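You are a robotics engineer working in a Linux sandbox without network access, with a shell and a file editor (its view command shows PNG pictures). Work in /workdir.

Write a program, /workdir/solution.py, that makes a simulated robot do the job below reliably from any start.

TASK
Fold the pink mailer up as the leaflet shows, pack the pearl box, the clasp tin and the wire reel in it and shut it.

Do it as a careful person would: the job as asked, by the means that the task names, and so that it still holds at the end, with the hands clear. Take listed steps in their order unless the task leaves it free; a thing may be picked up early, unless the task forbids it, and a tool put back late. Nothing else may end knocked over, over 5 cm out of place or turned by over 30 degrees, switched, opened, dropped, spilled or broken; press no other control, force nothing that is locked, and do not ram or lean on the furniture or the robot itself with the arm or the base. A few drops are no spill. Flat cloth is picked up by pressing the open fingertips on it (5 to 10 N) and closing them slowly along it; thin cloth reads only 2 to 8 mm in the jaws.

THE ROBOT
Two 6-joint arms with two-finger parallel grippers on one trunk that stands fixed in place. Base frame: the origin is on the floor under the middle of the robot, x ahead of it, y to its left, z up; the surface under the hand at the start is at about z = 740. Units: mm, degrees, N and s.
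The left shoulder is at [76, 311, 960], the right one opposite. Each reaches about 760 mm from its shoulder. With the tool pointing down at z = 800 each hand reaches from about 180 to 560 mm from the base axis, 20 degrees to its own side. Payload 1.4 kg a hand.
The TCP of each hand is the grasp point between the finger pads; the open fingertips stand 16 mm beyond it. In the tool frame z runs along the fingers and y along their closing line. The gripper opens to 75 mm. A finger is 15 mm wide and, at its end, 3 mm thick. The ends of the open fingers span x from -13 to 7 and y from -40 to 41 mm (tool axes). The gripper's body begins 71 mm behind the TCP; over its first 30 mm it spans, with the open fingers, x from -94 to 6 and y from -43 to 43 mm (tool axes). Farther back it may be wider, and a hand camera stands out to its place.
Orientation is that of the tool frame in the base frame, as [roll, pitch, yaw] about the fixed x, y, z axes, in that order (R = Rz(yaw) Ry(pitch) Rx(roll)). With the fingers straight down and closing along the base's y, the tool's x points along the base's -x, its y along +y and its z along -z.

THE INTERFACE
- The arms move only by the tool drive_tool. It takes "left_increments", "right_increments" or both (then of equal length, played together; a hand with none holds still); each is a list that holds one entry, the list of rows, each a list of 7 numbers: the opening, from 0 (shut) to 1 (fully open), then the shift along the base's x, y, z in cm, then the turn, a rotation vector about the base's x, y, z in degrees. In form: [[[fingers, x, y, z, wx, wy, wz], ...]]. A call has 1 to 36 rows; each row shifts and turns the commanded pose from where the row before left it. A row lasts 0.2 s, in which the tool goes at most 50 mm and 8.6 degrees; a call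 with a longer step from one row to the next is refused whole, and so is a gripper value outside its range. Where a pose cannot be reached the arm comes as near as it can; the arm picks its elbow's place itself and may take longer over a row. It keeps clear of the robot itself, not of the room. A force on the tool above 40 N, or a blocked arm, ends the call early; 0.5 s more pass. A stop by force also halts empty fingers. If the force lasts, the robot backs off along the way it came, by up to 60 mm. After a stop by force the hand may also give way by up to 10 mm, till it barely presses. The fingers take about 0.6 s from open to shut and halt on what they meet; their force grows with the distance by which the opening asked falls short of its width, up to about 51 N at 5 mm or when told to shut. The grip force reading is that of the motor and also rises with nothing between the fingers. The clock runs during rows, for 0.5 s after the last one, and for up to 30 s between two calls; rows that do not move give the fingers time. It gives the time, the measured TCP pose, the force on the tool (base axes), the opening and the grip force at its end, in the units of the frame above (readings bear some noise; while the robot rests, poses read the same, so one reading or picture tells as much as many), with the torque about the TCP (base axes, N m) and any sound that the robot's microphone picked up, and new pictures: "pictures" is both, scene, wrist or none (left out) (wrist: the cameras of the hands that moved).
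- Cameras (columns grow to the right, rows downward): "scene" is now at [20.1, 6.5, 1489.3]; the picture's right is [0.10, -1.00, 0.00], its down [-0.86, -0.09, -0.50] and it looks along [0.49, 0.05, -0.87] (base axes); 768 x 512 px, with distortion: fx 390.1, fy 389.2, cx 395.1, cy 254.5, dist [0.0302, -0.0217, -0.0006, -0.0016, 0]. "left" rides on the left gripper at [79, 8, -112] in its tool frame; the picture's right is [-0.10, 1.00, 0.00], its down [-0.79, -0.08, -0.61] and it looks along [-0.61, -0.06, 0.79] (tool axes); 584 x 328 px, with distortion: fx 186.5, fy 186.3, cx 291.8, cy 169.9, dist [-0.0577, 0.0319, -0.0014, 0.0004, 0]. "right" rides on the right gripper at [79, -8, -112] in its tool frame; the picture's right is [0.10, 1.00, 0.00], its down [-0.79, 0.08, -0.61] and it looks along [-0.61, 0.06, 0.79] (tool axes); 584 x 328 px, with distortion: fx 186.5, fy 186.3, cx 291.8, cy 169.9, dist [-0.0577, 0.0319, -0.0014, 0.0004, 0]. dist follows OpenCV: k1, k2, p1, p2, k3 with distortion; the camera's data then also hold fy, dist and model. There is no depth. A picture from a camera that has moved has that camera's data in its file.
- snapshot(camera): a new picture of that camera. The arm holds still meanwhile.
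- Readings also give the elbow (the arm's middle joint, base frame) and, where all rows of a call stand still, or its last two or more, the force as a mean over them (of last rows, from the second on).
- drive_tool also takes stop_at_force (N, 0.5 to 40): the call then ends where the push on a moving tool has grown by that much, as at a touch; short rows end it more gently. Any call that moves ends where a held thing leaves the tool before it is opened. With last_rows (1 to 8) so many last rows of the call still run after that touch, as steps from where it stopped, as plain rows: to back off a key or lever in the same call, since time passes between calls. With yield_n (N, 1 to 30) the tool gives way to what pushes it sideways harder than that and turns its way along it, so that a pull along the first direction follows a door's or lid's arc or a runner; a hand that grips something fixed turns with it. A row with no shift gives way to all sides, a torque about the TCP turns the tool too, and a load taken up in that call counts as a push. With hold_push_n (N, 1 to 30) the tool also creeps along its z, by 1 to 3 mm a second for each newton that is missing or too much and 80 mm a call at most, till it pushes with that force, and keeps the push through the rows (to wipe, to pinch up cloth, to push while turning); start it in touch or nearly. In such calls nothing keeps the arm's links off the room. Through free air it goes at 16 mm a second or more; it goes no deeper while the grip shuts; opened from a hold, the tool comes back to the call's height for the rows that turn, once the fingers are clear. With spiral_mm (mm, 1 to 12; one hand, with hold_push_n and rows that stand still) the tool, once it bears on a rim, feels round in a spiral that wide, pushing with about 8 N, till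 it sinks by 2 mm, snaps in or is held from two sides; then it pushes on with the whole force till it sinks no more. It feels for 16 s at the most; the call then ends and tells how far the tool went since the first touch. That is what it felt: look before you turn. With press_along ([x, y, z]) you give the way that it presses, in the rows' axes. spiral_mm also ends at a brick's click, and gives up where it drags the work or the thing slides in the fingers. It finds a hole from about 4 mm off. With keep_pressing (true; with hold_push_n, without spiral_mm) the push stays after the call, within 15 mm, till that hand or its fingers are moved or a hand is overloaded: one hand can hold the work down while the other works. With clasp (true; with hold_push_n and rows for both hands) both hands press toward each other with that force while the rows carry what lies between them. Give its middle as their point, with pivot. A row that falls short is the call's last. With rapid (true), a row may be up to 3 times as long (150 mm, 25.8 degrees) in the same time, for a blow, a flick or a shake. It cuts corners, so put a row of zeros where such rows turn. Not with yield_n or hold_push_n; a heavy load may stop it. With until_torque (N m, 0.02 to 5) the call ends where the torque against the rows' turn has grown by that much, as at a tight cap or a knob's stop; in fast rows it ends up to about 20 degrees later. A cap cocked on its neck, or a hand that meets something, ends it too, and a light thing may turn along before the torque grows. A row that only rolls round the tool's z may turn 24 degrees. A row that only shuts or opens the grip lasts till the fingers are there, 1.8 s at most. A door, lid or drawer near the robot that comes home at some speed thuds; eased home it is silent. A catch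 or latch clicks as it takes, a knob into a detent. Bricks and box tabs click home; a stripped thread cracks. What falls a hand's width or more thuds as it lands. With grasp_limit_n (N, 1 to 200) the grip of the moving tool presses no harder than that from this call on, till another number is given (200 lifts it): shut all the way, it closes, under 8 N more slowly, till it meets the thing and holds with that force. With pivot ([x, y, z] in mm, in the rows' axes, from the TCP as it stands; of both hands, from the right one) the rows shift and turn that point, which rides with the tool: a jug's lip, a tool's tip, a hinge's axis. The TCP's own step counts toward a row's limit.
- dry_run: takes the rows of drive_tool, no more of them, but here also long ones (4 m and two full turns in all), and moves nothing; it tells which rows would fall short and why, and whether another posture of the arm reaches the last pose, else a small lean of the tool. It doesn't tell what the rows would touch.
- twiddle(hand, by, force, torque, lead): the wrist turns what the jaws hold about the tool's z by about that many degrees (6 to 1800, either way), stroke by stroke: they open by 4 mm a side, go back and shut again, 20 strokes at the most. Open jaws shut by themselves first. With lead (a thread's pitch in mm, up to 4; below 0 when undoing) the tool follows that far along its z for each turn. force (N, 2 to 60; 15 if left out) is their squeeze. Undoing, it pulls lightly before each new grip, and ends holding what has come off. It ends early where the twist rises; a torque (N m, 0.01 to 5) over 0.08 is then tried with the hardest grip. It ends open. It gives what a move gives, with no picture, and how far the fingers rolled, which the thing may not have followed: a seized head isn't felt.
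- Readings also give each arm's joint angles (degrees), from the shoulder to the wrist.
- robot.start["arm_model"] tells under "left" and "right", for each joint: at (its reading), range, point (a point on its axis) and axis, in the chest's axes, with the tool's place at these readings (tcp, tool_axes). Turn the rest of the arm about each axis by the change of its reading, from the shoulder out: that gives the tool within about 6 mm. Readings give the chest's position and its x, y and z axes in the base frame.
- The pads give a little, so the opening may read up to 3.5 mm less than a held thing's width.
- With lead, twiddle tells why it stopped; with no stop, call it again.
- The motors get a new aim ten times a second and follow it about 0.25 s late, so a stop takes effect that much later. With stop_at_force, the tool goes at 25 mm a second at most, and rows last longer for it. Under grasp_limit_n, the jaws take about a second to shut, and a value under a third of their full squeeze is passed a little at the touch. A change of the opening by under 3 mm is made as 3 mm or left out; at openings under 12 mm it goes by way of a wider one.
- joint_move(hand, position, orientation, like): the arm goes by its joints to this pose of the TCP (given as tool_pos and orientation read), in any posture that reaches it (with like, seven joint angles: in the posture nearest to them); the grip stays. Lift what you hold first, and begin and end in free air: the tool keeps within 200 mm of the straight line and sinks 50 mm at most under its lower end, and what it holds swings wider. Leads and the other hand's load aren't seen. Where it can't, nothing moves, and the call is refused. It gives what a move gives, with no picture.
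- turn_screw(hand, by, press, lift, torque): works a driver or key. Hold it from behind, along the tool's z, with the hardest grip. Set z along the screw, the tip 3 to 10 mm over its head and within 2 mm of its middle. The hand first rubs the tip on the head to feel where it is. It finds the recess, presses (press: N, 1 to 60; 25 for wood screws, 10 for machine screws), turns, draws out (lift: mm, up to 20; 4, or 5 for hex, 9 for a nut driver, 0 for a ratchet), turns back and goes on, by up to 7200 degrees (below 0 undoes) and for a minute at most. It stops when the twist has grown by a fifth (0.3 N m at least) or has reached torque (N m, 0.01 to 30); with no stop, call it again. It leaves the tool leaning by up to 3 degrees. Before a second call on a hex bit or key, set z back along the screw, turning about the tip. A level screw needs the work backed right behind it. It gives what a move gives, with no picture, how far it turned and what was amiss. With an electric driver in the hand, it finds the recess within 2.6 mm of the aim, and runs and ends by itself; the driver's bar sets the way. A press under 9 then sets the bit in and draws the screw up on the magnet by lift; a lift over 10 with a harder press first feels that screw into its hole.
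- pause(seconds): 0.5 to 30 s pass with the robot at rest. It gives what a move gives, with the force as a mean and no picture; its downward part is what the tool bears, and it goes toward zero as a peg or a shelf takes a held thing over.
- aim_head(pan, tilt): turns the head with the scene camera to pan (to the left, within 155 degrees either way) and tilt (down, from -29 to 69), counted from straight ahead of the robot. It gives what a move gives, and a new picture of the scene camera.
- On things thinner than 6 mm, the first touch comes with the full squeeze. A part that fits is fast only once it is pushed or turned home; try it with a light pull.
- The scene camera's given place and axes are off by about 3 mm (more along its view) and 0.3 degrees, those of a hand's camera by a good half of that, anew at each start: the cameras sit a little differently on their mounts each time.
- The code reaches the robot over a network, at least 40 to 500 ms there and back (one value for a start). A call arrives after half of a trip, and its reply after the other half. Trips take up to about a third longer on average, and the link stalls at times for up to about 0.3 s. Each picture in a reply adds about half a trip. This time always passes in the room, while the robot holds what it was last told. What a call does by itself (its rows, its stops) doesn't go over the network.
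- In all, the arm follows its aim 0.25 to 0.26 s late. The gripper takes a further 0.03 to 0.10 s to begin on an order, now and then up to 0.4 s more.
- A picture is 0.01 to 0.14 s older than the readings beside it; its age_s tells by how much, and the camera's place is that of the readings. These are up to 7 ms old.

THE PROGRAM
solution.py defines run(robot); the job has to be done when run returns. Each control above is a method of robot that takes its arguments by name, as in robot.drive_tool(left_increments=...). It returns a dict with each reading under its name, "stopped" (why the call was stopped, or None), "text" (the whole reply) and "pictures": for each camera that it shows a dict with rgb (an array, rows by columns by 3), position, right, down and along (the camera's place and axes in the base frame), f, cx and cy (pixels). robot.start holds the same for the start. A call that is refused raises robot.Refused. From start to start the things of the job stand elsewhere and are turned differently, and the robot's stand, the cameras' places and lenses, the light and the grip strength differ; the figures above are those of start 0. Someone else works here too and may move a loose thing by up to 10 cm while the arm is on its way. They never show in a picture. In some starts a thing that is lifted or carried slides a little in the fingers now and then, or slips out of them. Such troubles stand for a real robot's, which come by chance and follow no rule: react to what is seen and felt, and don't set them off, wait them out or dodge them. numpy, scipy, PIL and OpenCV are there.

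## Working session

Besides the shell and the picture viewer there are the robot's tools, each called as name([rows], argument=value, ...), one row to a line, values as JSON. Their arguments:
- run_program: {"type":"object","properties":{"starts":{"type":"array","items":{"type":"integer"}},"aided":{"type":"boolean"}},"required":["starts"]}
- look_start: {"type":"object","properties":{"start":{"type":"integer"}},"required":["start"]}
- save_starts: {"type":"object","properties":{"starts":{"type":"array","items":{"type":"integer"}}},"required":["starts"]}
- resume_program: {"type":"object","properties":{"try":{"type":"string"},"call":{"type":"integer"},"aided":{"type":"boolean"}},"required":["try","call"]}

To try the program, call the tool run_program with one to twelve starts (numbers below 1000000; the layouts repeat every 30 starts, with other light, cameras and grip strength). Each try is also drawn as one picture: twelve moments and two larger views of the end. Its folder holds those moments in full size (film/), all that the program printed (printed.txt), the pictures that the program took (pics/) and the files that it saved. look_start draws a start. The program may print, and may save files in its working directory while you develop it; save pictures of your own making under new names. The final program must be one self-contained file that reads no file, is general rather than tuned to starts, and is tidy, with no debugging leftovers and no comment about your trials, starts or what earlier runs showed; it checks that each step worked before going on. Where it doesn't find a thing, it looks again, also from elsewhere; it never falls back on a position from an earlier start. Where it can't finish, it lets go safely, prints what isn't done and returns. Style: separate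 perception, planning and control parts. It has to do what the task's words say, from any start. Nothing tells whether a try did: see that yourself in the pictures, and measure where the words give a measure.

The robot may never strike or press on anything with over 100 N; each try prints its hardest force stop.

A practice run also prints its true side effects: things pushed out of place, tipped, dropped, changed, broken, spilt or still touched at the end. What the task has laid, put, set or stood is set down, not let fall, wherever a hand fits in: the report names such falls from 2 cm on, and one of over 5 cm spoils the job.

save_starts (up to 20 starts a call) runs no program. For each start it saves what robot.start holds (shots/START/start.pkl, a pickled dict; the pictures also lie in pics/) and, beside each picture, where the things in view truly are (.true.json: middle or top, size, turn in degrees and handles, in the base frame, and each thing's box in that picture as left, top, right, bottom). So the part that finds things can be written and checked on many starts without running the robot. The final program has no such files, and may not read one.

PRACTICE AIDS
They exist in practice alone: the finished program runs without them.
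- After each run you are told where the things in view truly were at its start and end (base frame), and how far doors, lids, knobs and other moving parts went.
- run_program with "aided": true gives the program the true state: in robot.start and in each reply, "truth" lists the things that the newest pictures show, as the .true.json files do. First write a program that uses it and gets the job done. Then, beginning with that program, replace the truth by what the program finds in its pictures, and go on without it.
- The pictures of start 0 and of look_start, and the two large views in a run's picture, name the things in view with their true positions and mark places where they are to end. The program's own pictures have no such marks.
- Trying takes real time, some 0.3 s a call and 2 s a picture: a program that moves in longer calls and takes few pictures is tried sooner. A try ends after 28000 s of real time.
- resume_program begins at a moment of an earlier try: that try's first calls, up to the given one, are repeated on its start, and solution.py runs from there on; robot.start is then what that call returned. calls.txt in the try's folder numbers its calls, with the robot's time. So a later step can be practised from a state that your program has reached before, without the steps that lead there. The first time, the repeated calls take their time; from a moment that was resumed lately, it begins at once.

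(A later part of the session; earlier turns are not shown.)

```bash
cd /workdir && wc -l src/*.py && cat src/a_geom.py src/b_arm.py src/c_mailer.py
```

```text
   112 src/a_geom.py
   126 src/b_arm.py
   118 src/c_mailer.py
    85 src/d2_calibration.py
    78 src/d3_eyes.py
   294 src/d_perception.py
   513 src/e_planning.py
   237 src/f_control.py
   576 src/g_job.py
  2139 total
"""Folds a roll-end mailer from its flat blank, packs three things in it and shuts it.

Parts: geometry and models, perception, planning, control, and the job itself.
Units are mm, degrees and N. The mailer's own frame has X to the right of someone
who faces its front wall, Y towards the lid and Z up from the table.
"""
from contextlib import suppress
from dataclasses import dataclass, field, replace
from itertools import product

import cv2
import numpy as np
from scipy.ndimage import map_coordinates
from scipy.optimize import least_squares
from scipy.spatial.transform import Rotation

TABLE_Z = 740.0
LEFT, RIGHT = "left", "right"
SIDES = (LEFT, RIGHT)
SIGN = {LEFT: -1, RIGHT: 1}
OTHER = {LEFT: RIGHT, RIGHT: LEFT}
EX, EY, EZ = np.eye(3)


class Failure(Exception):
    """A step of the job cannot be finished."""


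class Setback(Exception):
    """A move was cut short, or the work is not where it was; the step may be tried again."""


# ======================================================================================
# Geometry
# ======================================================================================

def vec(*values):
    return np.array(values, float)


def unit(v):
    v = np.asarray(v, float)
    return v / np.linalg.norm(v)


def sin(degrees):
    return np.sin(np.radians(degrees))


def cos(degrees):
    return np.cos(np.radians(degrees))


def wrap(degrees, period=360.0):
    return (degrees + period / 2) % period - period / 2


def turn(rotation_vector):
    """Rotation matrix of a rotation vector in degrees."""
    return cv2.Rodrigues(np.radians(np.asarray(rotation_vector, float)))[0]


def turn_vector(matrix):
    return Rotation.from_matrix(matrix).as_rotvec(degrees=True)


def tool_axes(along, camera_side):
    """Tool orientation with the fingers pointing along a direction and the camera to one side."""
    z = unit(along)
    x = unit(np.asarray(camera_side, float) - z * (z @ camera_side))
    return np.column_stack([x, np.cross(z, x), z])


@dataclass
class Pose:
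    p: np.ndarray
    R: np.ndarray = field(default_factory=lambda: np.eye(3))

    def __matmul__(self, other):
        return Pose(self.p + self.R @ other.p, self.R @ other.R)

    def inverse(self):
        return Pose(-self.R.T @ self.p, self.R.T)

    def apply(self, points):
        return np.asarray(points, float) @ self.R.T + self.p

    def shifted(self, offset):
        return Pose(self.p + offset, self.R)

    def turned(self, rotation_vector, about):
        R = turn(rotation_vector)
        return Pose(about + R @ (self.p - about), R @ self.R)

    def towards(self, other, share):
        return Pose(self.p + share * (other.p - self.p),
                    turn(share * turn_vector(other.R @ self.R.T)) @ self.R)


def on_table(x, y, yaw):
    return Pose(vec(x, y, TABLE_Z), turn(EZ * yaw))


def yaw_of(pose):
    return np.degrees(np.arctan2(pose.R[1, 0], pose.R[0, 0]))


def apart(a, b):
    """How far two poses on the table differ, with a degree counting as 2.5 mm."""
    return np.hypot(np.linalg.norm(a.p - b.p), 2.5 * wrap(yaw_of(a) - yaw_of(b)))


# ======================================================================================
# Model of an arm
# ======================================================================================

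JOINT_LOW = vec(-148, -88, 20, -88, 2, -118)
JOINT_HIGH = vec(173, 118, 175, 88, 178, 118)
JOINT_STIFFNESS = vec(80, 80, 80, 10, 10, 10) * 1000 * np.pi / 180    # N mm per degree
JOINT_FRICTION = vec(0.12, 0.37, 0.22, 0.29, 0.27, 0.2)                # degrees of lag
UNSEEN_FLEX = 0.06    # share of a joint's wind-up that lies beyond its motor's reading
UPPER_ARM, FOREARM, WRIST_LINK = 264.0, vec(-60, 0, 245), 74.0
WRIST_TO_TCP = vec(44.2, 0, 166.2)
TCP_TO_TIP = Pose(vec(3, 0, 15))
FULL_GAP = 75.0


SPHERE = np.array([unit(v) for v in product((-1, 0, 1), repeat=3) if any(v)])
TRUNK = np.array(list(product((-100, 158), (-380, 380), (878, 895))), float)


def padded(points, radius):
    """Points whose convex hull is that of the given ones, grown by a radius."""
    return (np.array(points, float)[:, None] + radius * SPHERE).reshape(-1, 3)


class ArmModel:
    """Kinematics of one arm, as its motors read it and as it truly stands.

    The errors are six joint offsets, the shift and tilt of the arm's foot, and the
    shift and tilt of the hand camera on its mount.
    """

    ERROR_SPREAD = vec(1.2, 2, 2.5, 3, 2, 2, 5, 5, 4, 0.8, 0.8, 1.7, 1.7, 2.2, 0.2, 0.2)

    def __init__(self, side):
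        self.sign = SIGN[side]
        self.foot = vec(60, -300 * self.sign, 960)
        self.errors = np.zeros(16)

    def chain(self, q):
        """Points on the six joint axes, the axes, and the TCP's pose."""
        R = turn(EZ * self.sign * q[0])
        shoulder, pitch_axis = self.foot + 20 * R[:, 0], R[:, 1]
        R = R @ turn(EY * q[1])
        elbow = shoulder + UPPER_ARM * R[:, 2]
        R = R @ turn(EY * q[2])
        wrist = elbow + R @ FOREARM
        R = R @ turn(EY * q[3])
        knuckle, swing_axis = wrist + WRIST_LINK * R[:, 2], self.sign * R[:, 0]
        R = R @ turn(EX * self.sign * (q[4] - 90)) @ turn(EZ * self.sign * q[5])
        points = np.array([self.foot, shoulder, elbow, wrist, knuckle, knuckle])
        axes = np.array([self.sign * EZ, pitch_axis, pitch_axis, pitch_axis, swing_axis,
                         self.sign * R[:, 2]])
        return points, axes, Pose(knuckle + R @ WRIST_TO_TCP, R)

    def read_tcp(self, q):
        return self.chain(q)[2]

    def read_joints(self, tcp):
        """Joint angles for a TCP pose as it is read; a pose too far off gives a straight elbow."""
        knuckle = tcp.p - tcp.R @ WRIST_TO_TCP - self.foot
        heading = np.degrees(np.arctan2(knuckle[1], knuckle[0]))
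        plane = turn(EZ * heading)
        along = plane.T @ tcp.R[:, 2]
        pitch = np.degrees(np.arctan2(along[0], along[2])) % 360
        swing = -np.degrees(np.arcsin(np.clip(along[1], -1, 1)))
        wrist = plane.T @ knuckle - 20 * EX - WRIST_LINK * vec(sin(pitch), 0, cos(pitch))
        forearm = np.linalg.norm(FOREARM)
        bend = np.arccos(np.clip((wrist @ wrist - UPPER_ARM ** 2 - forearm ** 2)
                                 / (2 * UPPER_ARM * forearm), -1, 1))
        shoulder = np.degrees(np.arctan2(wrist[0], wrist[2])
                              - np.arctan2(forearm * np.sin(bend), UPPER_ARM + forearm * np.cos(bend)))
        elbow = np.degrees(bend + np.arctan2(-FOREARM[0], FOREARM[2]))
        roll = (plane @ turn(EY * pitch) @ turn(EX * swing)).T @ tcp.R
        return vec(self.sign * heading, shoulder, elbow, pitch - shoulder - elbow,
                   90 + self.sign * swing, self.sign * np.degrees(np.arctan2(roll[1, 0], roll[0, 0])))

    def footing(self, errors):
        tilt = turn([errors[9], errors[10], 0])
        return Pose(self.foot + errors[6:9] - tilt @ self.foot, tilt)

    def tip(self, q, errors=None):
        """True pose of the point between the fingertips at these joint readings."""
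        errors = self.errors if errors is None else errors
        return self.footing(errors) @ self.read_tcp(q + errors[:6]) @ TCP_TO_TIP

    def joints(self, tip):
        """Joint readings at which the fingertips truly have this pose."""
        tcp = self.footing(self.errors).inverse() @ tip @ TCP_TO_TIP.inverse()
        return self.read_joints(tcp) - self.errors[:6]

    def camera(self, q, mount, errors=None):
        """True pose of the hand camera, whose given pose in the tool's frame is mount."""
        errors = self.errors if errors is None else errors
        true_mount = Pose(mount.p + errors[11:14], mount.R @ turn([errors[14], errors[15], 0]))
        return self.tip(q, errors) @ TCP_TO_TIP.inverse() @ true_mount

    def bodies(self, q, gap, margin):
        """Convex hulls round the two fingers, the gripper's body, and the parts behind it."""
        points, axes, _ = self.chain(q + self.errors[:6])
        _, shoulder, elbow, wrist, knuckle, _ = self.footing(self.errors).apply(points)
        hand = [padded([(x, side * (gap / 2 + y), z) for y, x, z in
                        ((0, 4, 0), (0, -5, 0), (3, 4, 0), (3, -5, 0), (0, 4, -87), (0, -88, -87),
                         (19, 4, -87), (19, -88, -87))], margin) for side in (-1, 1)]
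        hand += [padded(list(product((-97, 3), (-46, 46), (-117, -87))), margin),
                 padded([(-47, 0, -130), (-47, 0, -215)], 34 + margin),
                 padded([(0, 0, -150), (76, -8 * self.sign, -138)], 24 + margin)]
        swing_motor = knuckle - self.sign * axes[4] * 85
        return [self.tip(q).apply(part) for part in hand] + [
            padded(ends, radius + margin) for ends, radius in
            (((knuckle, swing_motor), 40), ((knuckle, wrist), 48), ((wrist, elbow), 58), ((elbow, shoulder), 58))]

    def margin(self, tip):
        """Degrees that the joints have left to their limits at this pose."""
        q = self.joints(tip)
        return min((q - JOINT_LOW).min(), (JOINT_HIGH - q).min())

    def jacobian(self, q, point):
        """Shift of a point on the tool (mm) and turn of the tool per degree of each joint."""
        points, axes, _ = self.chain(q)
        return np.vstack([np.radians(np.cross(axes, point - points)).T, axes.T])

    def wind_up(self, q, force, point):
        """How far the soft joints must be aimed past q to exert this force at this point."""
        return np.degrees(self.jacobian(q, point)[:3].T @ force) / JOINT_STIFFNESS


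# ======================================================================================
# Model of the mailer
# ======================================================================================

CARD = 3.0
HALF_WIDTH, HALF_DEPTH, WALL = 98.2, 56.5, 63.0
FRONT, BACK = "front", "back"
END_SIGN = {FRONT: -1, BACK: 1}


@dataclass
class Panel:
    """A panel of the flat blank: it hangs on its parent by a crease and reaches outward from it."""
    parent: str
    crease: np.ndarray
    outward: np.ndarray
    outline: np.ndarray

    @property
    def axis(self):
        return vec(self.outward[1], -self.outward[0], 0)

    @property
    def length(self):
        return ((self.outline - self.crease) @ self.outward).max()


def blank_panels():
    def panel(parent, crease, outward, outline):
        return Panel(parent, vec(*crease, 0), outward, np.array([(x, y, 0.0) for x, y in outline]))

    def mirrored(half):
        return half + [(-x, y) for x, y in half[::-1]]

    notch = [(11.5 * sin(a), -119.5 + 11.5 * cos(a)) for a in (12, 38, 64, 90)]
    corner = [(60 + 22 * cos(a), 264 + 22 * sin(a)) for a in np.linspace(0, 90, 5)]
    ear = [(95, 59.5), (146.8, 59.5), (146.8, 102), (121, 117), (95, 117.8)]
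    panels = {
        "base": panel(None, (0, 0), EY, mirrored([(98.2, -56.5), (98.2, 56.5)])),
        "front wall": panel("base", (0, -56.5), -EY, mirrored(notch + [(95, -119.5), (95, -56.5)])),
        "back wall": panel("base", (0, 56.5), EY, mirrored([(95, 56.5), (95, 119.5)])),
        "lid": panel("back wall", (0, 119.5), EY, mirrored([(87, 119.5), (87, 229)])),
        "tuck": panel("lid", (0, 229), EY, mirrored([(81, 229)] + corner))}
    for side, sign in SIGN.items():
        for name, parent, crease, outline in (
                ("front ear", "front wall", (95, -88), [(x, -y) for x, y in ear[::-1]]),
                ("back ear", "back wall", (95, 88), ear),
                ("outer wall", "base", (98.2, 0),
                 [(98.2, -58.2), (161.2, -58.2), (161.2, 58.2), (98.2, 58.2)]),
                ("wall top", side + " outer wall", (161.2, 0),
                 [(161.2, -55.5), (168.1, -54.6), (168.1, 54.6), (161.2, 55.5)]),
                ("inner wall", side + " wall top", (168.1, 0),
                 [(168.1, -54.6), (229.7, -52), (229.7, 52), (168.1, 54.6)]),
                ("lid wing", "lid", (87, 190),
                 [(87, 122), (97, 124.5), (107, 130.3), (118, 140), (130, 154.5), (139.3, 170),
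                  (139.3, 205.5), (87, 224)])):
            panels[f"{side} {name}"] = panel(parent, (sign * crease[0], crease[1]), sign * EX,
                                             [(sign * x, y) for x, y in outline[::sign]])
    return panels


PANELS = blank_panels()
CREASES = [name for name in PANELS if name != "base"]


@dataclass
class Mailer:
    """Where the mailer lies and how far each crease is folded."""
    frame: Pose
    angles: dict = field(default_factory=lambda: dict.fromkeys(CREASES, 0.0))

    def folded(self, angles):
        return Mailer(self.frame, {**self.angles, **angles})

    def placed(self, frame):
        return Mailer(frame, self.angles)

    def placements(self):
        """For each panel, the pose that takes its middle plane from the blank to the mailer's frame."""
        poses = {"base": Pose(EZ * CARD / 2)}
        for name in CREASES:
            panel = PANELS[name]
            fold = Pose(np.zeros(3)).turned(panel.axis * self.angles[name], panel.crease)
            poses[name] = poses[panel.parent] @ fold
        return poses

    def corners(self):
        return self.frame.apply(np.vstack([pose.apply(PANELS[name].outline)
                                           for name, pose in self.placements().items()]))


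ITEM_HEIGHT = 16.0


@dataclass
class Item:
    """A thing to be packed, the width at which it is gripped, and where it lies.

    Its colour reaches from its top down to the height `coloured_from`.
    """
    name: str
    footprint: np.ndarray
    width: float
    round: bool
    coloured_from: float
    pose: Pose = None

    def corners(self, pose=None):
        return (pose or self.pose).apply(np.vstack([self.footprint + EZ * z
                                                    for z in (self.coloured_from, ITEM_HEIGHT)]))


def things_to_pack():
    circle = np.array([(cos(a), sin(a), 0) for a in range(0, 360, 20)])
    return [Item("pearl box", np.array(list(product((-35, 35), (-23, 23), [0.0]))), 46, False, 3),
            Item("clasp tin", 22 * circle, 44, True, 6), Item("wire reel", 24 * circle, 48, True, 13)]
```

```bash
cd /workdir && cat src/e_planning.py
```

```text
# ======================================================================================
# Planning: goals for the fingertips, in the mailer's frame unless said otherwise
# ======================================================================================

@dataclass
class Goal:
    """Where the fingertips are to be, how far apart, and the force that they are to exert.

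    The force acts at `contact`, a point in the frame of the fingertips.
    """
    pose: Pose
    gap: float = 0.0
    force: np.ndarray = field(default_factory=lambda: np.zeros(3))
    contact: np.ndarray = field(default_factory=lambda: np.zeros(3))

    def towards(self, other, share):
        return Goal(self.pose.towards(other.pose, share), other.gap,
                    self.force + share * (other.force - self.force),
                    self.contact + share * (other.contact - self.contact))

    def seen_from(self, frame):
        """This goal, given in a frame, in the coordinates that the frame is given in."""
        return replace(self, pose=frame @ self.pose, force=frame.R @ self.force)

    def shifted(self, x=0.0, y=0.0, z=0.0):
        return Goal(self.pose.shifted(vec(x, y, z)), self.gap)

    def backed(self, distance):
        return self.shifted(*-distance * self.pose.R[:, 2])

    def opened(self, gap):
        return Goal(self.pose, gap)

    def pushing(self, force):
        return replace(self, force=force)


def slant(side, azimuth, elevation, roll=0.0):
    """Tool orientation for work on the mailer.

    The fingers point towards the lid at azimuth 0 and inward from the hand's own side at 90,
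    and elevation tips them down. At roll 0 the jaws close level, with the camera underneath.
    """
    ahead = vec(-SIGN[side] * sin(azimuth), cos(azimuth), 0)
    beside = vec(-SIGN[side] * cos(azimuth), -sin(azimuth), 0)
    below = -ahead * sin(elevation) - EZ * cos(elevation)
    return tool_axes(ahead * cos(elevation) - EZ * sin(elevation), below * cos(roll) + beside * sin(roll))


def reach(side, outward, y, z, *angles):
    """A goal so far out on the hand's own side, with the tool slanted by the angles."""
    return Goal(Pose(vec(SIGN[side] * outward, y, z), slant(side, *angles)))


def bearing_down(axes, press, lean=0.1):
    """A downward force that leans a little along the fingers, so that they do not slide back."""
    return press * (lean * unit(axes[:, 2] * vec(1, 1, 0)) - EZ)


def panel_pose(name, angles):
    return Mailer(None).folded(angles).placements()[name]


def crease_moment(name, angle, rest=0.0, set_share=0.6):
    """Moment (N mm) to hold a crease that rested at `rest` and takes a set as it is bent farther."""
    width = np.ptp(PANELS[name].outline @ PANELS[name].axis)
    return 0.026 * width * max(0, angle - max(rest, set_share * (angle - 12)))


# ---- Places to wait and to look from ------------------------------------------------

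WORK_PLACE, SHUTTING_PLACE = on_table(440, 0, -90), on_table(428, 0, -90)
FIRST_VIEWS = [(250, 100, 180, 35, 25, -70), (150, -40, 120, 35, 75, -80),
               (240, -100, 200, 85, 30, 95), (130, 0, 120, 105, 85, 100)]
CLOSE_VIEWS = [(130, 40, 60, 40, 70, -90), (130, 60, 100, 105, 55, 20), (200, -100, 110, 90, 30, 55),
               (150, -30, 160, 15, 25, -50), (140, -120, 120, 0, 85, 45)]


def clear_of_table(side):
    """In the robot's frame: high up and out of the scene camera's way."""
    return Goal(Pose(vec(255, -470 * SIGN[side], 985), tool_axes(-EZ, -EX)))


def gate(side):
    """In the robot's frame: beside the standing lid, with the hand camera on the box."""
    return reach(side, 200, -50, 190, 75, 45).seen_from(WORK_PLACE)


def viewpoint(side, view):
    """In the robot's frame: a pose from which the hand camera sees the flat blank."""
    return reach(side, *view).opened(FULL_GAP).seen_from(on_table(410, 0, -90))


# ---- Sliding the blank on the table -------------------------------------------------

SLIDE_SPOTS = [(f"{side} {name}", vec(SIGN[side] * x, y, CARD)) for side in SIDES for name, x, y in
               (("front ear", 120, -88), ("back ear", 120, 88), ("lid wing", 110, 185),
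                ("outer wall", 130, -20), ("outer wall", 130, 0), ("outer wall", 130, 20))]


def square_place(table):
    """Where the blank lies for lifting its front wall and side walls."""
    return on_table(max(395, table.edge + 80), 0, -90)


def lifting_place(table):
    """Where the right hand can take the lid by its wing."""
    return on_table(max(400, table.edge + 112), -85, -128)


def short_of_leaflet(mailer, frame, table):
    """The frame, drawn towards the robot as far as the mailer needs to stay clear of the leaflet."""
    return frame.shifted(-EX * max(0, mailer.placed(frame).corners()[:, 0].max() - table.leaflet + 16))


def slide_frames(mailer, target, table, share=1.0, count=6):
    """The mailer's frames along a share of its way to a target."""
    middle, start = vec(0, 50, 0), mailer.frame
    frames = [start]
    for s in np.linspace(0, share, count)[1:]:
        R = start.towards(target, s).R
        frame = Pose((1 - s) * start.apply(middle) + s * target.apply(middle) - R @ middle, R)
        frames.append(short_of_leaflet(mailer, frame, table))
    return frames


def heading_from(model, point):
    return np.degrees(np.arctan2(point[1] - model.foot[1], point[0] - model.foot[0]))


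def pointing(heading, elevation):
    ahead = vec(cos(heading), sin(heading), 0)
    return tool_axes(ahead * cos(elevation) - EZ * sin(elevation), -ahead)


def ease(model, pose):
    """How comfortably an arm takes a pose: clear of its joint limits and of the robot's trunk."""
    q = model.joints(pose)
    nearest = min(pose.apply(vec(76, 0, -127))[0], model.chain(q)[0][4][0])
    return min(model.margin(pose), q[2] - 40, (nearest - 180) / 3)


def slide_tracks(model, spots, frames, table, elevations):
    """The tracks that one hand can follow with a spot of the blank, as (elevation, poses)."""
    for spot in spots:
        points = np.array([frame.apply(spot) for frame in frames])
        if max(table.edge + 28, 280) < points[:, 0].min() and points[:, 0].max() < table.leaflet - 90:
            for elevation in elevations:
                poses = [Pose(p, pointing(heading_from(model, points.mean(0)), elevation)) for p in points]
                if min(ease(model, pose) for pose in poses) > 12:
                    yield elevation, poses
                    break


def plan_slide(models, mailer, target, table):
    """In the robot's frame: poses of two fingertips that drag the blank as far as they can, or None."""
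    poses = mailer.placements()
    spots = [spot for name, spot in SLIDE_SPOTS if poses[name].apply(spot)[2] < 3 * CARD]
    elevations = (88, 80, 72, 64) if mailer.angles["back wall"] < 65 else (56, 62, 50)
    for share in (1, 0.8, 0.65, 0.5, 0.4, 0.3, 0.2):
        frames = slide_frames(mailer, target, table, share)
        pairs = [(min(left_elevation, right_elevation) + 0.1 * min(np.linalg.norm(left[0].p - right[0].p), 300),
                  {LEFT: left, RIGHT: right})
                 for (left_elevation, left), (right_elevation, right)
                 in product(*(list(slide_tracks(models[side], spots, frames, table, elevations))
                              for side in SIDES))
                 if min(a.p[1] - b.p[1] for a, b in zip(left, right)) > 170]
        if pairs:
            return max(pairs, key=lambda pair: pair[0])[1]
    return None


def dragging(poses, press=5.0, friction=0.7):
    """Goals that come down on the first pose and pull the card through the others."""
    ways = np.gradient([pose.p for pose in poses], axis=0)
    pulls = [press * (friction * way / max(np.linalg.norm(way), 1.5) - EZ) for way in ways]
    return [Goal(poses[0]).shifted(z=-1), Goal(poses[0], 0, -press * EZ)] + [
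        Goal(pose, 0, pull) for pose, pull in zip(poses, pulls)]


# ---- Raising a flat flap ------------------------------------------------------------

class Pinch:
    """One fingertip bears on the card behind a crease, and the other swings the flap's edge up."""

    PRESS, BEHIND, SWING = 18.0, 7.0, (8, 16, 25, 34, 44)

    def __init__(self, side, name, spot, azimuth, elevation):
        self.side, self.name, self.panel = side, name, PANELS[name]
        self.span = self.panel.length + self.BEHIND
        self.gap = min(FULL_GAP, self.span + 8)
        middle = vec(*spot, 0) + self.panel.outward * (self.gap / 2 - self.BEHIND)
        self.upright = Goal(Pose(middle, slant(side, azimuth, elevation)), self.gap)
        self.inner = EY * np.sign(self.upright.pose.R[:, 1] @ -self.panel.outward)
        self.force = bearing_down(self.upright.pose.R, self.PRESS, 0.15)

    def start(self, inward=0.0):
        """The open jaws on the table, tilted so that the outer fingertip is sure to touch it."""
        pose = self.upright.pose.shifted(-inward * self.panel.outward)
        return Goal(pose.turned(-4 * self.panel.axis, pose.p), self.gap)

    def landing(self, start):
        finger = self.inner * self.gap / 2
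        return [replace(start, contact=finger), replace(start, force=self.force, contact=0.6 * finger)]

    def swung(self, landed, angle, width, load=1.0, share=1.0):
        """The jaws turned about the inner fingertip, from the pose in which they have landed."""
        R, finger = turn(self.panel.axis * angle) @ landed.R, self.inner * width / 2
        pose = Pose(landed.apply(self.inner * self.gap / 2) - R @ finger, R)
        return Goal(pose, 0, load * (self.force - 3 * self.panel.outward), share * finger)

    def release(self, landed, width, gap):
        eased = self.swung(landed, 0.7 * self.SWING[-1], width, 0.25)
        free = eased.opened(gap)
        return [eased, free, free.shifted(z=3), free.backed(30).shifted(z=8),
                self.upright.opened(gap).shifted(z=75)]


FRONT_PINCH = Pinch(RIGHT, "front wall", (40, -56.5), 90, 65)
WING_PINCH = Pinch(RIGHT, "right lid wing", (87, 190), 0, 50)
HEM_PINCHES = [Pinch(side, side + " inner wall", (168.1 * SIGN[side], 0), 0, 68) for side in SIDES]


# ---- Holding the base down ----------------------------------------------------------

@dataclass
class Hold:
    """A hand's hold on the mailer, and the way by which it comes and goes."""
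    side: str
    goal: Goal
    way: list


def floor_hold(side, outward, y, angles, way):
    """Shut fingertips that press on the base; the way is given as offsets from them."""
    spot = reach(side, outward, y, CARD, *angles)
    return Hold(side, spot.pushing(bearing_down(spot.pose.R, 15)),
                [spot.shifted(SIGN[side] * out, back, up) for out, back, up in way + [(0, 0, 6)]])


LIFT_HOLD = floor_hold(LEFT, -15, -12, (5, 53, -85), [(0, -15, 77)])
BACK_HOLD = floor_hold(LEFT, 0, -14, (0, 35, -90), [(0, 0, 77)])
FRONT_HOLD = floor_hold(LEFT, 78, 25, (77, 51, -25), [(40, -25, 110), (5, -5, 50)])
SIDE_HOLDS = {side: floor_hold(side, 58, -9, (14, 62, 12), [(10, -30, 110), (0, -5, 50)]) for side in SIDES}


def bracing(hold, push):
    """The holding hand's goal while the other one pushes: it takes up what friction does not."""
    level, down = push.force * vec(1, 1, 0), max(0, -push.force[2])
    size = max(np.linalg.norm(level), 1e-6)
    return hold.goal.pushing(hold.goal.force * max(0.65, 1 - down / 30)
                             - 0.8 * level * max(0, size - 0.35 * down) / size)


# ---- Back and front walls -----------------------------------------------------------

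def lifting(wall, wing=None, gap=0.0, rest=None):
    """The right jaws on the lid's wing, which they bend back flat as they raise the back wall.

    They push through the lid's crease, so that only the wall's crease is bent.
    """
    wing = np.interp(wall, (0, 50, 102), (33, 12, -15)) if wing is None else wing
    poses = Mailer(None).folded({"back wall": wall, "right lid wing": wing}).placements()
    jaws = poses["right lid wing"] @ Pose(vec(121, 188, 0),
                                          tool_axes(-vec(cos(20), sin(20), 0), vec(sin(20), -cos(20), 0)))
    moment = 0 if rest is None else crease_moment("back wall", wall + 8, rest) + 25 * cos(wall)
    return Goal(jaws, gap, poses["lid"].R[:, 2] * moment / WALL,
                jaws.inverse().apply(poses["lid"].apply(vec(50, HALF_DEPTH + WALL, 0))))


def behind_back_wall(angle, rest):
    stages = (40, 62, 90, 102, 120, 135, 150)
    axes = slant(RIGHT, np.interp(angle, stages, (80, 88, 96, 98, 104, 106, 106)),
                 np.interp(angle, stages, (21, 21, 23, 26, 32, 38, 42)), 90)
    wall = panel_pose("back wall", {"back wall": angle})
    moment = (crease_moment("back wall", angle, rest, 0.55) + 25 * cos(angle) * (angle > rest)
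              + 18 * max(0, angle - 140))
    return Goal(Pose(wall.apply(vec(70, HALF_DEPTH + 54, -4.5)), axes), 0, wall.R @ vec(0, -0.14, 1) * moment / 54)


def on_front_edge(angle, rest, press=0.0):
    """The finger's flank on the edge of the front wall, which clings to it as it goes up."""
    wall = panel_pose("front wall", {"front wall": angle})
    edge = wall.apply(vec(-60, -HALF_DEPTH - WALL, -1.5))
    below = WALL * sin(rest) - 6
    force = press * EY + wall.R[:, 2] * crease_moment("front wall", angle, rest) / WALL
    return Goal(Pose(edge + vec(0, -4.5, -below), slant(RIGHT, 70, 60, -20)), 0,
                force - 0.15 * force[1] * EX, -below * EZ)


def under_front_wall(angle, rest):
    """The fingertip on the outer face of the front wall."""
    wall, stages = panel_pose("front wall", {"front wall": angle}), (45, 75, 90)
    point = wall.apply(vec(-28, -HALF_DEPTH - np.interp(angle, stages, (42, 47, 50)),
                           -np.interp(angle, stages, (12, 6, 5))))
    axes = slant(RIGHT, 50, np.interp(angle, (45, 150), (47, 32)), np.interp(angle, (45, 150), (-68, -75)))
    force = wall.R[:, 2] * (crease_moment("front wall", angle, rest) + 25 * max(0, angle - 137)) / 50
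    return Goal(Pose(point, axes), 0, force - 0.35 * force[1] * EX)


def behind_ear(side, end, wall, angle, rest=0.0):
    name, stages = f"{side} {end} ear", (0, 45, 90, 120, 152)
    first, last = {BACK: (vec(88, 36, 60), vec(12, 42, 10)), FRONT: (vec(35, 42, -15), vec(88, 46, 5))}[end]
    ear = panel_pose(name, {end + " wall": wall, name: angle})
    height = np.interp(angle, stages, (10, 15, 24, 17, 10))
    force = ear.R[:, 2] * crease_moment(name, angle, rest) / 43
    force[2] += 0 if rest else np.interp(angle, stages, (0, 0.4, 0, -1.2, -1.8))
    return Goal(Pose(ear.apply(vec(SIGN[side] * 138, END_SIGN[end] * (HALF_DEPTH + height), -5)),
                     slant(side, *first + (last - first) * np.clip(angle / 152, 0, 1))), 0, force)


def righting(side, end, angle):
    """A fingertip on the outside of the front wall, or of the lid above the back wall."""
    outward, radius, angles = {BACK: (112, 125, (84, 36)), FRONT: (70, 45, (35, 48, -10))}[end]
    wall = panel_pose(end + " wall", {end + " wall": angle})
    point = wall.apply(vec(SIGN[side] * outward, END_SIGN[end] * (HALF_DEPTH + radius), -5))
    return Goal(Pose(point, slant(side, *angles)), 0, wall.R[:, 2] * 40 / radius * (angle > 85))


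def before_wing(side, angle):
    """A fingertip on the inner face of a wing of the standing lid."""
    wing = panel_pose(side + " lid wing", {"back wall": 87, side + " lid wing": angle})
    return Goal(Pose(wing.apply(vec(SIGN[side] * 127, 181.5, 5)), slant(side, 35, 40)))


# ---- Side walls ---------------------------------------------------------------------

# Outer wall's angle, angle of the two creases beyond it, the lower fingertip's distance from
# the last crease, gap, elevation, lean towards the lid, and the force outward and upward.
ROLL_STAGES = [(8, 24, 45, 0, 30, 0, 0, 0.4), (30, 37, 45, 0, 28, 0, -0.5, 0.2), (50, 44, 45, 0, 24, 4, -0.8, 0),
               (55, 48, 45, 30, 22, 6, -0.8, 0), (60, 54, 45, 60, 20, 8, -1, -0.3),
               (70, 75, 45, 60, 32, 18, -1.2, -1), (78, 100, 47, 56, 60, 30, -1.2, -1.5),
               (85, 125, 50, 50, 81, 30, -1.5, -2), (89, 150, 50, 36, 89, 30, -2, -2.5),
               (90, 166, 48, 22, 90, 30, -1, -2)]


def rolling(side, outer, bend, distance, gap, elevation, lean, outward, upward):
    """The jaws astride a side wall as it is rolled over its ears."""
    s, top = SIGN[side], max(0, bend - 18 * max(0, 1 - bend / 70)) / 2
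    inner = panel_pose(side + " inner wall",
                       {side + " outer wall": outer, side + " wall top": top, side + " inner wall": bend - top})
    axes = turn(EX * lean) @ slant(side, np.interp(elevation, (30, 70), (78, 90)), elevation, 90)
    across = axes[:, 1] * np.sign(axes[:, 1] @ vec(-s * sin(elevation), 0, cos(elevation)))
    point = inner.apply(vec(s * (168.1 + distance), -8, -CARD / 2))
    return Goal(Pose(point - across * gap / 2, axes), gap, vec(s * outward, 0, upward))


def rolled(side):
    return rolling(side, 90, 180, 45, 10, 90, 30, 0, 0).opened(20)


def roll_entry(side):
    return [reach(side, outward, -8, z, 78, 30, 90) for outward, z in ((255, 70), (245, 8), (217, 8))]


def on_wall_top(side, z, press=0.0):
    goal = reach(side, 94, -5, z, 40, 70)
    return goal.pushing(bearing_down(goal.pose.R, press))


def locked_side(side):
    return {f"{side} {name}": angle for name, angle in
            (("back ear", 90), ("front ear", 90), ("outer wall", 90), ("wall top", 81), ("inner wall", 98))}


# ---- The lid ------------------------------------------------------------------------

TRAY = {"back wall": 88, "front wall": 88, **locked_side(LEFT), **locked_side(RIGHT)}


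def lid_lean(mailer):
    """How far the lid is lowered, as if the back wall stood as it does in TRAY."""
    return mailer.angles["lid"] + mailer.angles["back wall"] - TRAY["back wall"]


def lid_poses(lean, tuck=0.0, wing=88.0):
    angles = {"lid": lean, "tuck": tuck, "left lid wing": wing, "right lid wing": wing}
    return Mailer(None).folded({**TRAY, **angles}).placements()


def front_wall_grip(side, gap=0.0):
    return reach(side, 38, -57, 40, 90, 55).opened(gap)


def curling(lean, tuck, gap=0.0, loaded=False):
    """The right jaws on the tuck's corner."""
    poses = lid_poses(lean, tuck)
    lid = poses["lid"]
    jaws = poses["tuck"] @ Pose(vec(62, 267, 0), tool_axes(-vec(sin(68), cos(68), 0), vec(-cos(68), sin(68), 0)))
    moment = 4.3 * (tuck - 0.6 * max(0, tuck - 12)) - 4.5 * (lean + 0.6 * max(0, -lean - 12))
    return Goal(jaws, gap, -lid.R[:, 2] * moment / 109.5 * loaded, jaws.inverse().apply(lid.apply(vec(10, 229, 0))))


def wing_grip(side, wing, lean, gap=0.0, down=0.0):
    s = SIGN[side]
    jaws = Pose(vec(s * 127, 193.5, 0), tool_axes(vec(-s, -1, 0), vec(s, -1, 0)))
    return Goal(lid_poses(lean, wing=wing)[side + " lid wing"] @ jaws, gap, -down * EZ)


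def on_ridge(lean, tuck, down=0.0):
    """The right fingertips on the tuck, just beyond its crease."""
    point = lid_poses(lean, tuck)["tuck"].apply(vec(15, 237, -CARD / 2))
    return Goal(Pose(point + 3 * EZ, slant(RIGHT, 85, 56)), 0, -down * EZ)


def astride_ridge(lean, tuck, down=0.0, wide=False):
    """The right jaws across the tuck's crease, one on the tuck and one on the lid."""
    poses = lid_poses(lean, tuck)
    front = poses["tuck"].apply(vec(10, 270, -CARD / 2))
    span = poses["lid"].apply(vec(10, 173, -CARD / 2)) - front
    gap, tilt = (74, -10) if wide else (np.linalg.norm(span), np.degrees(np.arctan2(span[2], span[1])))
    axes = turn(EX * tilt) @ slant(RIGHT, 90, 60)
    return Goal(Pose(front + vec(0, cos(tilt), sin(tilt)) * gap / 2 - 2 * axes[:, 2], axes), gap, -down * EZ)


def tucking(lean, tuck):
    """The jaws curl the tuck in behind the front wall while they lower the lid."""
    return [astride_ridge(lean + 3, tuck + 10, 1, True), astride_ridge(44, 86, 2, True)] + [
        astride_ridge(*stage) for stage in ((48, 94, 2.5), (50, 106, 3.5), (51, 120, 4), (59, 120, 4), (66, 117, 4))]


def on_lid(lean, down=0.0):
    point = lid_poses(lean)["lid"].apply(vec(0, 211.5, -CARD / 2))
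    return Goal(Pose(point + 3 * EZ, slant(RIGHT, 70, 68)), 0, -down * EZ)


# ---- The things to be packed --------------------------------------------------------

OPEN_GAP = 68.0


@dataclass
class Grasp:
    """In the robot's frame: a way to take an item, and how awkward it is."""
    pose: Pose
    elevation: float
    cost: float


def around_item(spot, axes, floor):
    """The fingertips' pose when the jaws are round the middle of an item."""
    return Pose(vec(spot[0], spot[1], floor + ITEM_HEIGHT / 2) + 5 * axes[:, 2], axes)


def packing_elevation(item):
    return 74 if item.round else 57


def plan_grasp(model, item, elevations=(90, 82, 74, 66, 57, 50, 45), leans=(0, -6, 6, -12, 12)):
    """The easiest grasp of an item as it lies, or None. The jaws square up a box that is askew."""
    if item.round:
        turns = [(heading_from(model, item.pose.p) + by, 0.05 * abs(by)) for by in range(-90, 91, 30)]
    else:
        turns = [(yaw_of(item.pose) + end + by, 0.9 * abs(by)) for end in (0, 180) for by in range(-24, 25, 12)]
    grasps = []
    for (heading, cost), elevation, lean in product(turns, elevations, leans):
        axes = turn(lean * vec(cos(heading), sin(heading), 0)) @ pointing(heading, elevation)
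        pose = around_item(item.pose.p, axes, TABLE_Z + 0.45 * abs(lean))
        room = 8 + min(ease(model, pose), ease(model, pose.shifted(60 * EZ)))
        if room > 0:
            cost += 2 * abs(lean) + 0.1 * abs(elevation - 70) + 2 * max(0, 15 - room)
            grasps.append(Grasp(pose, elevation, cost))
    return min(grasps, key=lambda grasp: grasp.cost, default=None)


def plan_packing_grasp(model, item):
    """A grasp that leaves the item level when the hand reaches into the box."""
    return plan_grasp(model, item, [packing_elevation(item)], [0])


def packing_hands(items):
    """The round things go to one end of the box each, and the other one between them."""
    round_ones = sorted((item for item in items if item.round), key=lambda item: -item.pose.p[1])
    return {**{item.name: LEFT if item.pose.p[1] > 0 else RIGHT for item in items},
            **{item.name: side for item, side in zip(round_ones, SIDES)}}


def packing_way(side, item):
    """The way into the box, past the standing lid, down to the item's place."""
    if item.round:
        axes = turn(EX * 11) @ slant(side, 90, packing_elevation(item))
        place = around_item((SIGN[side] * (item.width / 2 + 29), 2), axes, CARD + 4.4)
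    else:
        place = around_item((0, 5), slant(side, 0, packing_elevation(item)), CARD)
    return [Goal(place).shifted(SIGN[side] * outward - place.p[0] * (outward > 0), y, z) for outward, y, z in
            ((250, -40, 60), (160, -35, 85), (0, -25, 85), (0, -6, 55), (0, 0, 18), (0, 0, 1))]


def working_area(mailer, table):
    """In the robot's frame: the part of the table that the mailer or a hand will sweep."""
    frames = slide_frames(mailer, square_place(table), table, count=16) + [lifting_place(table), WORK_PLACE]
    points = [mailer.placed(frame).corners() for frame in frames]
    points.append(WORK_PLACE.apply(list(product((-365, 365), (-150, 110), [0]))))
    return cv2.convexHull(np.vstack(points)[:, :2].astype(np.float32))


def room_from(area, point):
    return -cv2.pointPolygonTest(area, (float(point[0]), float(point[1])), True)


def plan_parking(model, item, others, area, table):
    """In the robot's frame: the best spot outside the working area to set an item down, or None."""
    spots = []
    for spot in table_grid(np.arange(280, 620, 20.0), np.arange(-560, 561, 20.0)).reshape(-1, 3):
        room = min([room_from(area, spot) - 55] + [np.linalg.norm(spot - other.pose.p) - 95 for other in others])
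        if room > 0 and table.holds(spot, 45):
            pose = around_item(spot, pointing(heading_from(model, spot), packing_elevation(item)), TABLE_Z)
            comfort = min(ease(model, pose), ease(model, pose.shifted(60 * EZ)))
            if comfort > 4:
                spots.append((np.linalg.norm(spot - item.pose.p) - 8 * min(comfort, 16) - min(room, 25), spot))
    return min(spots, key=lambda entry: entry[0])[1] if spots else None
```

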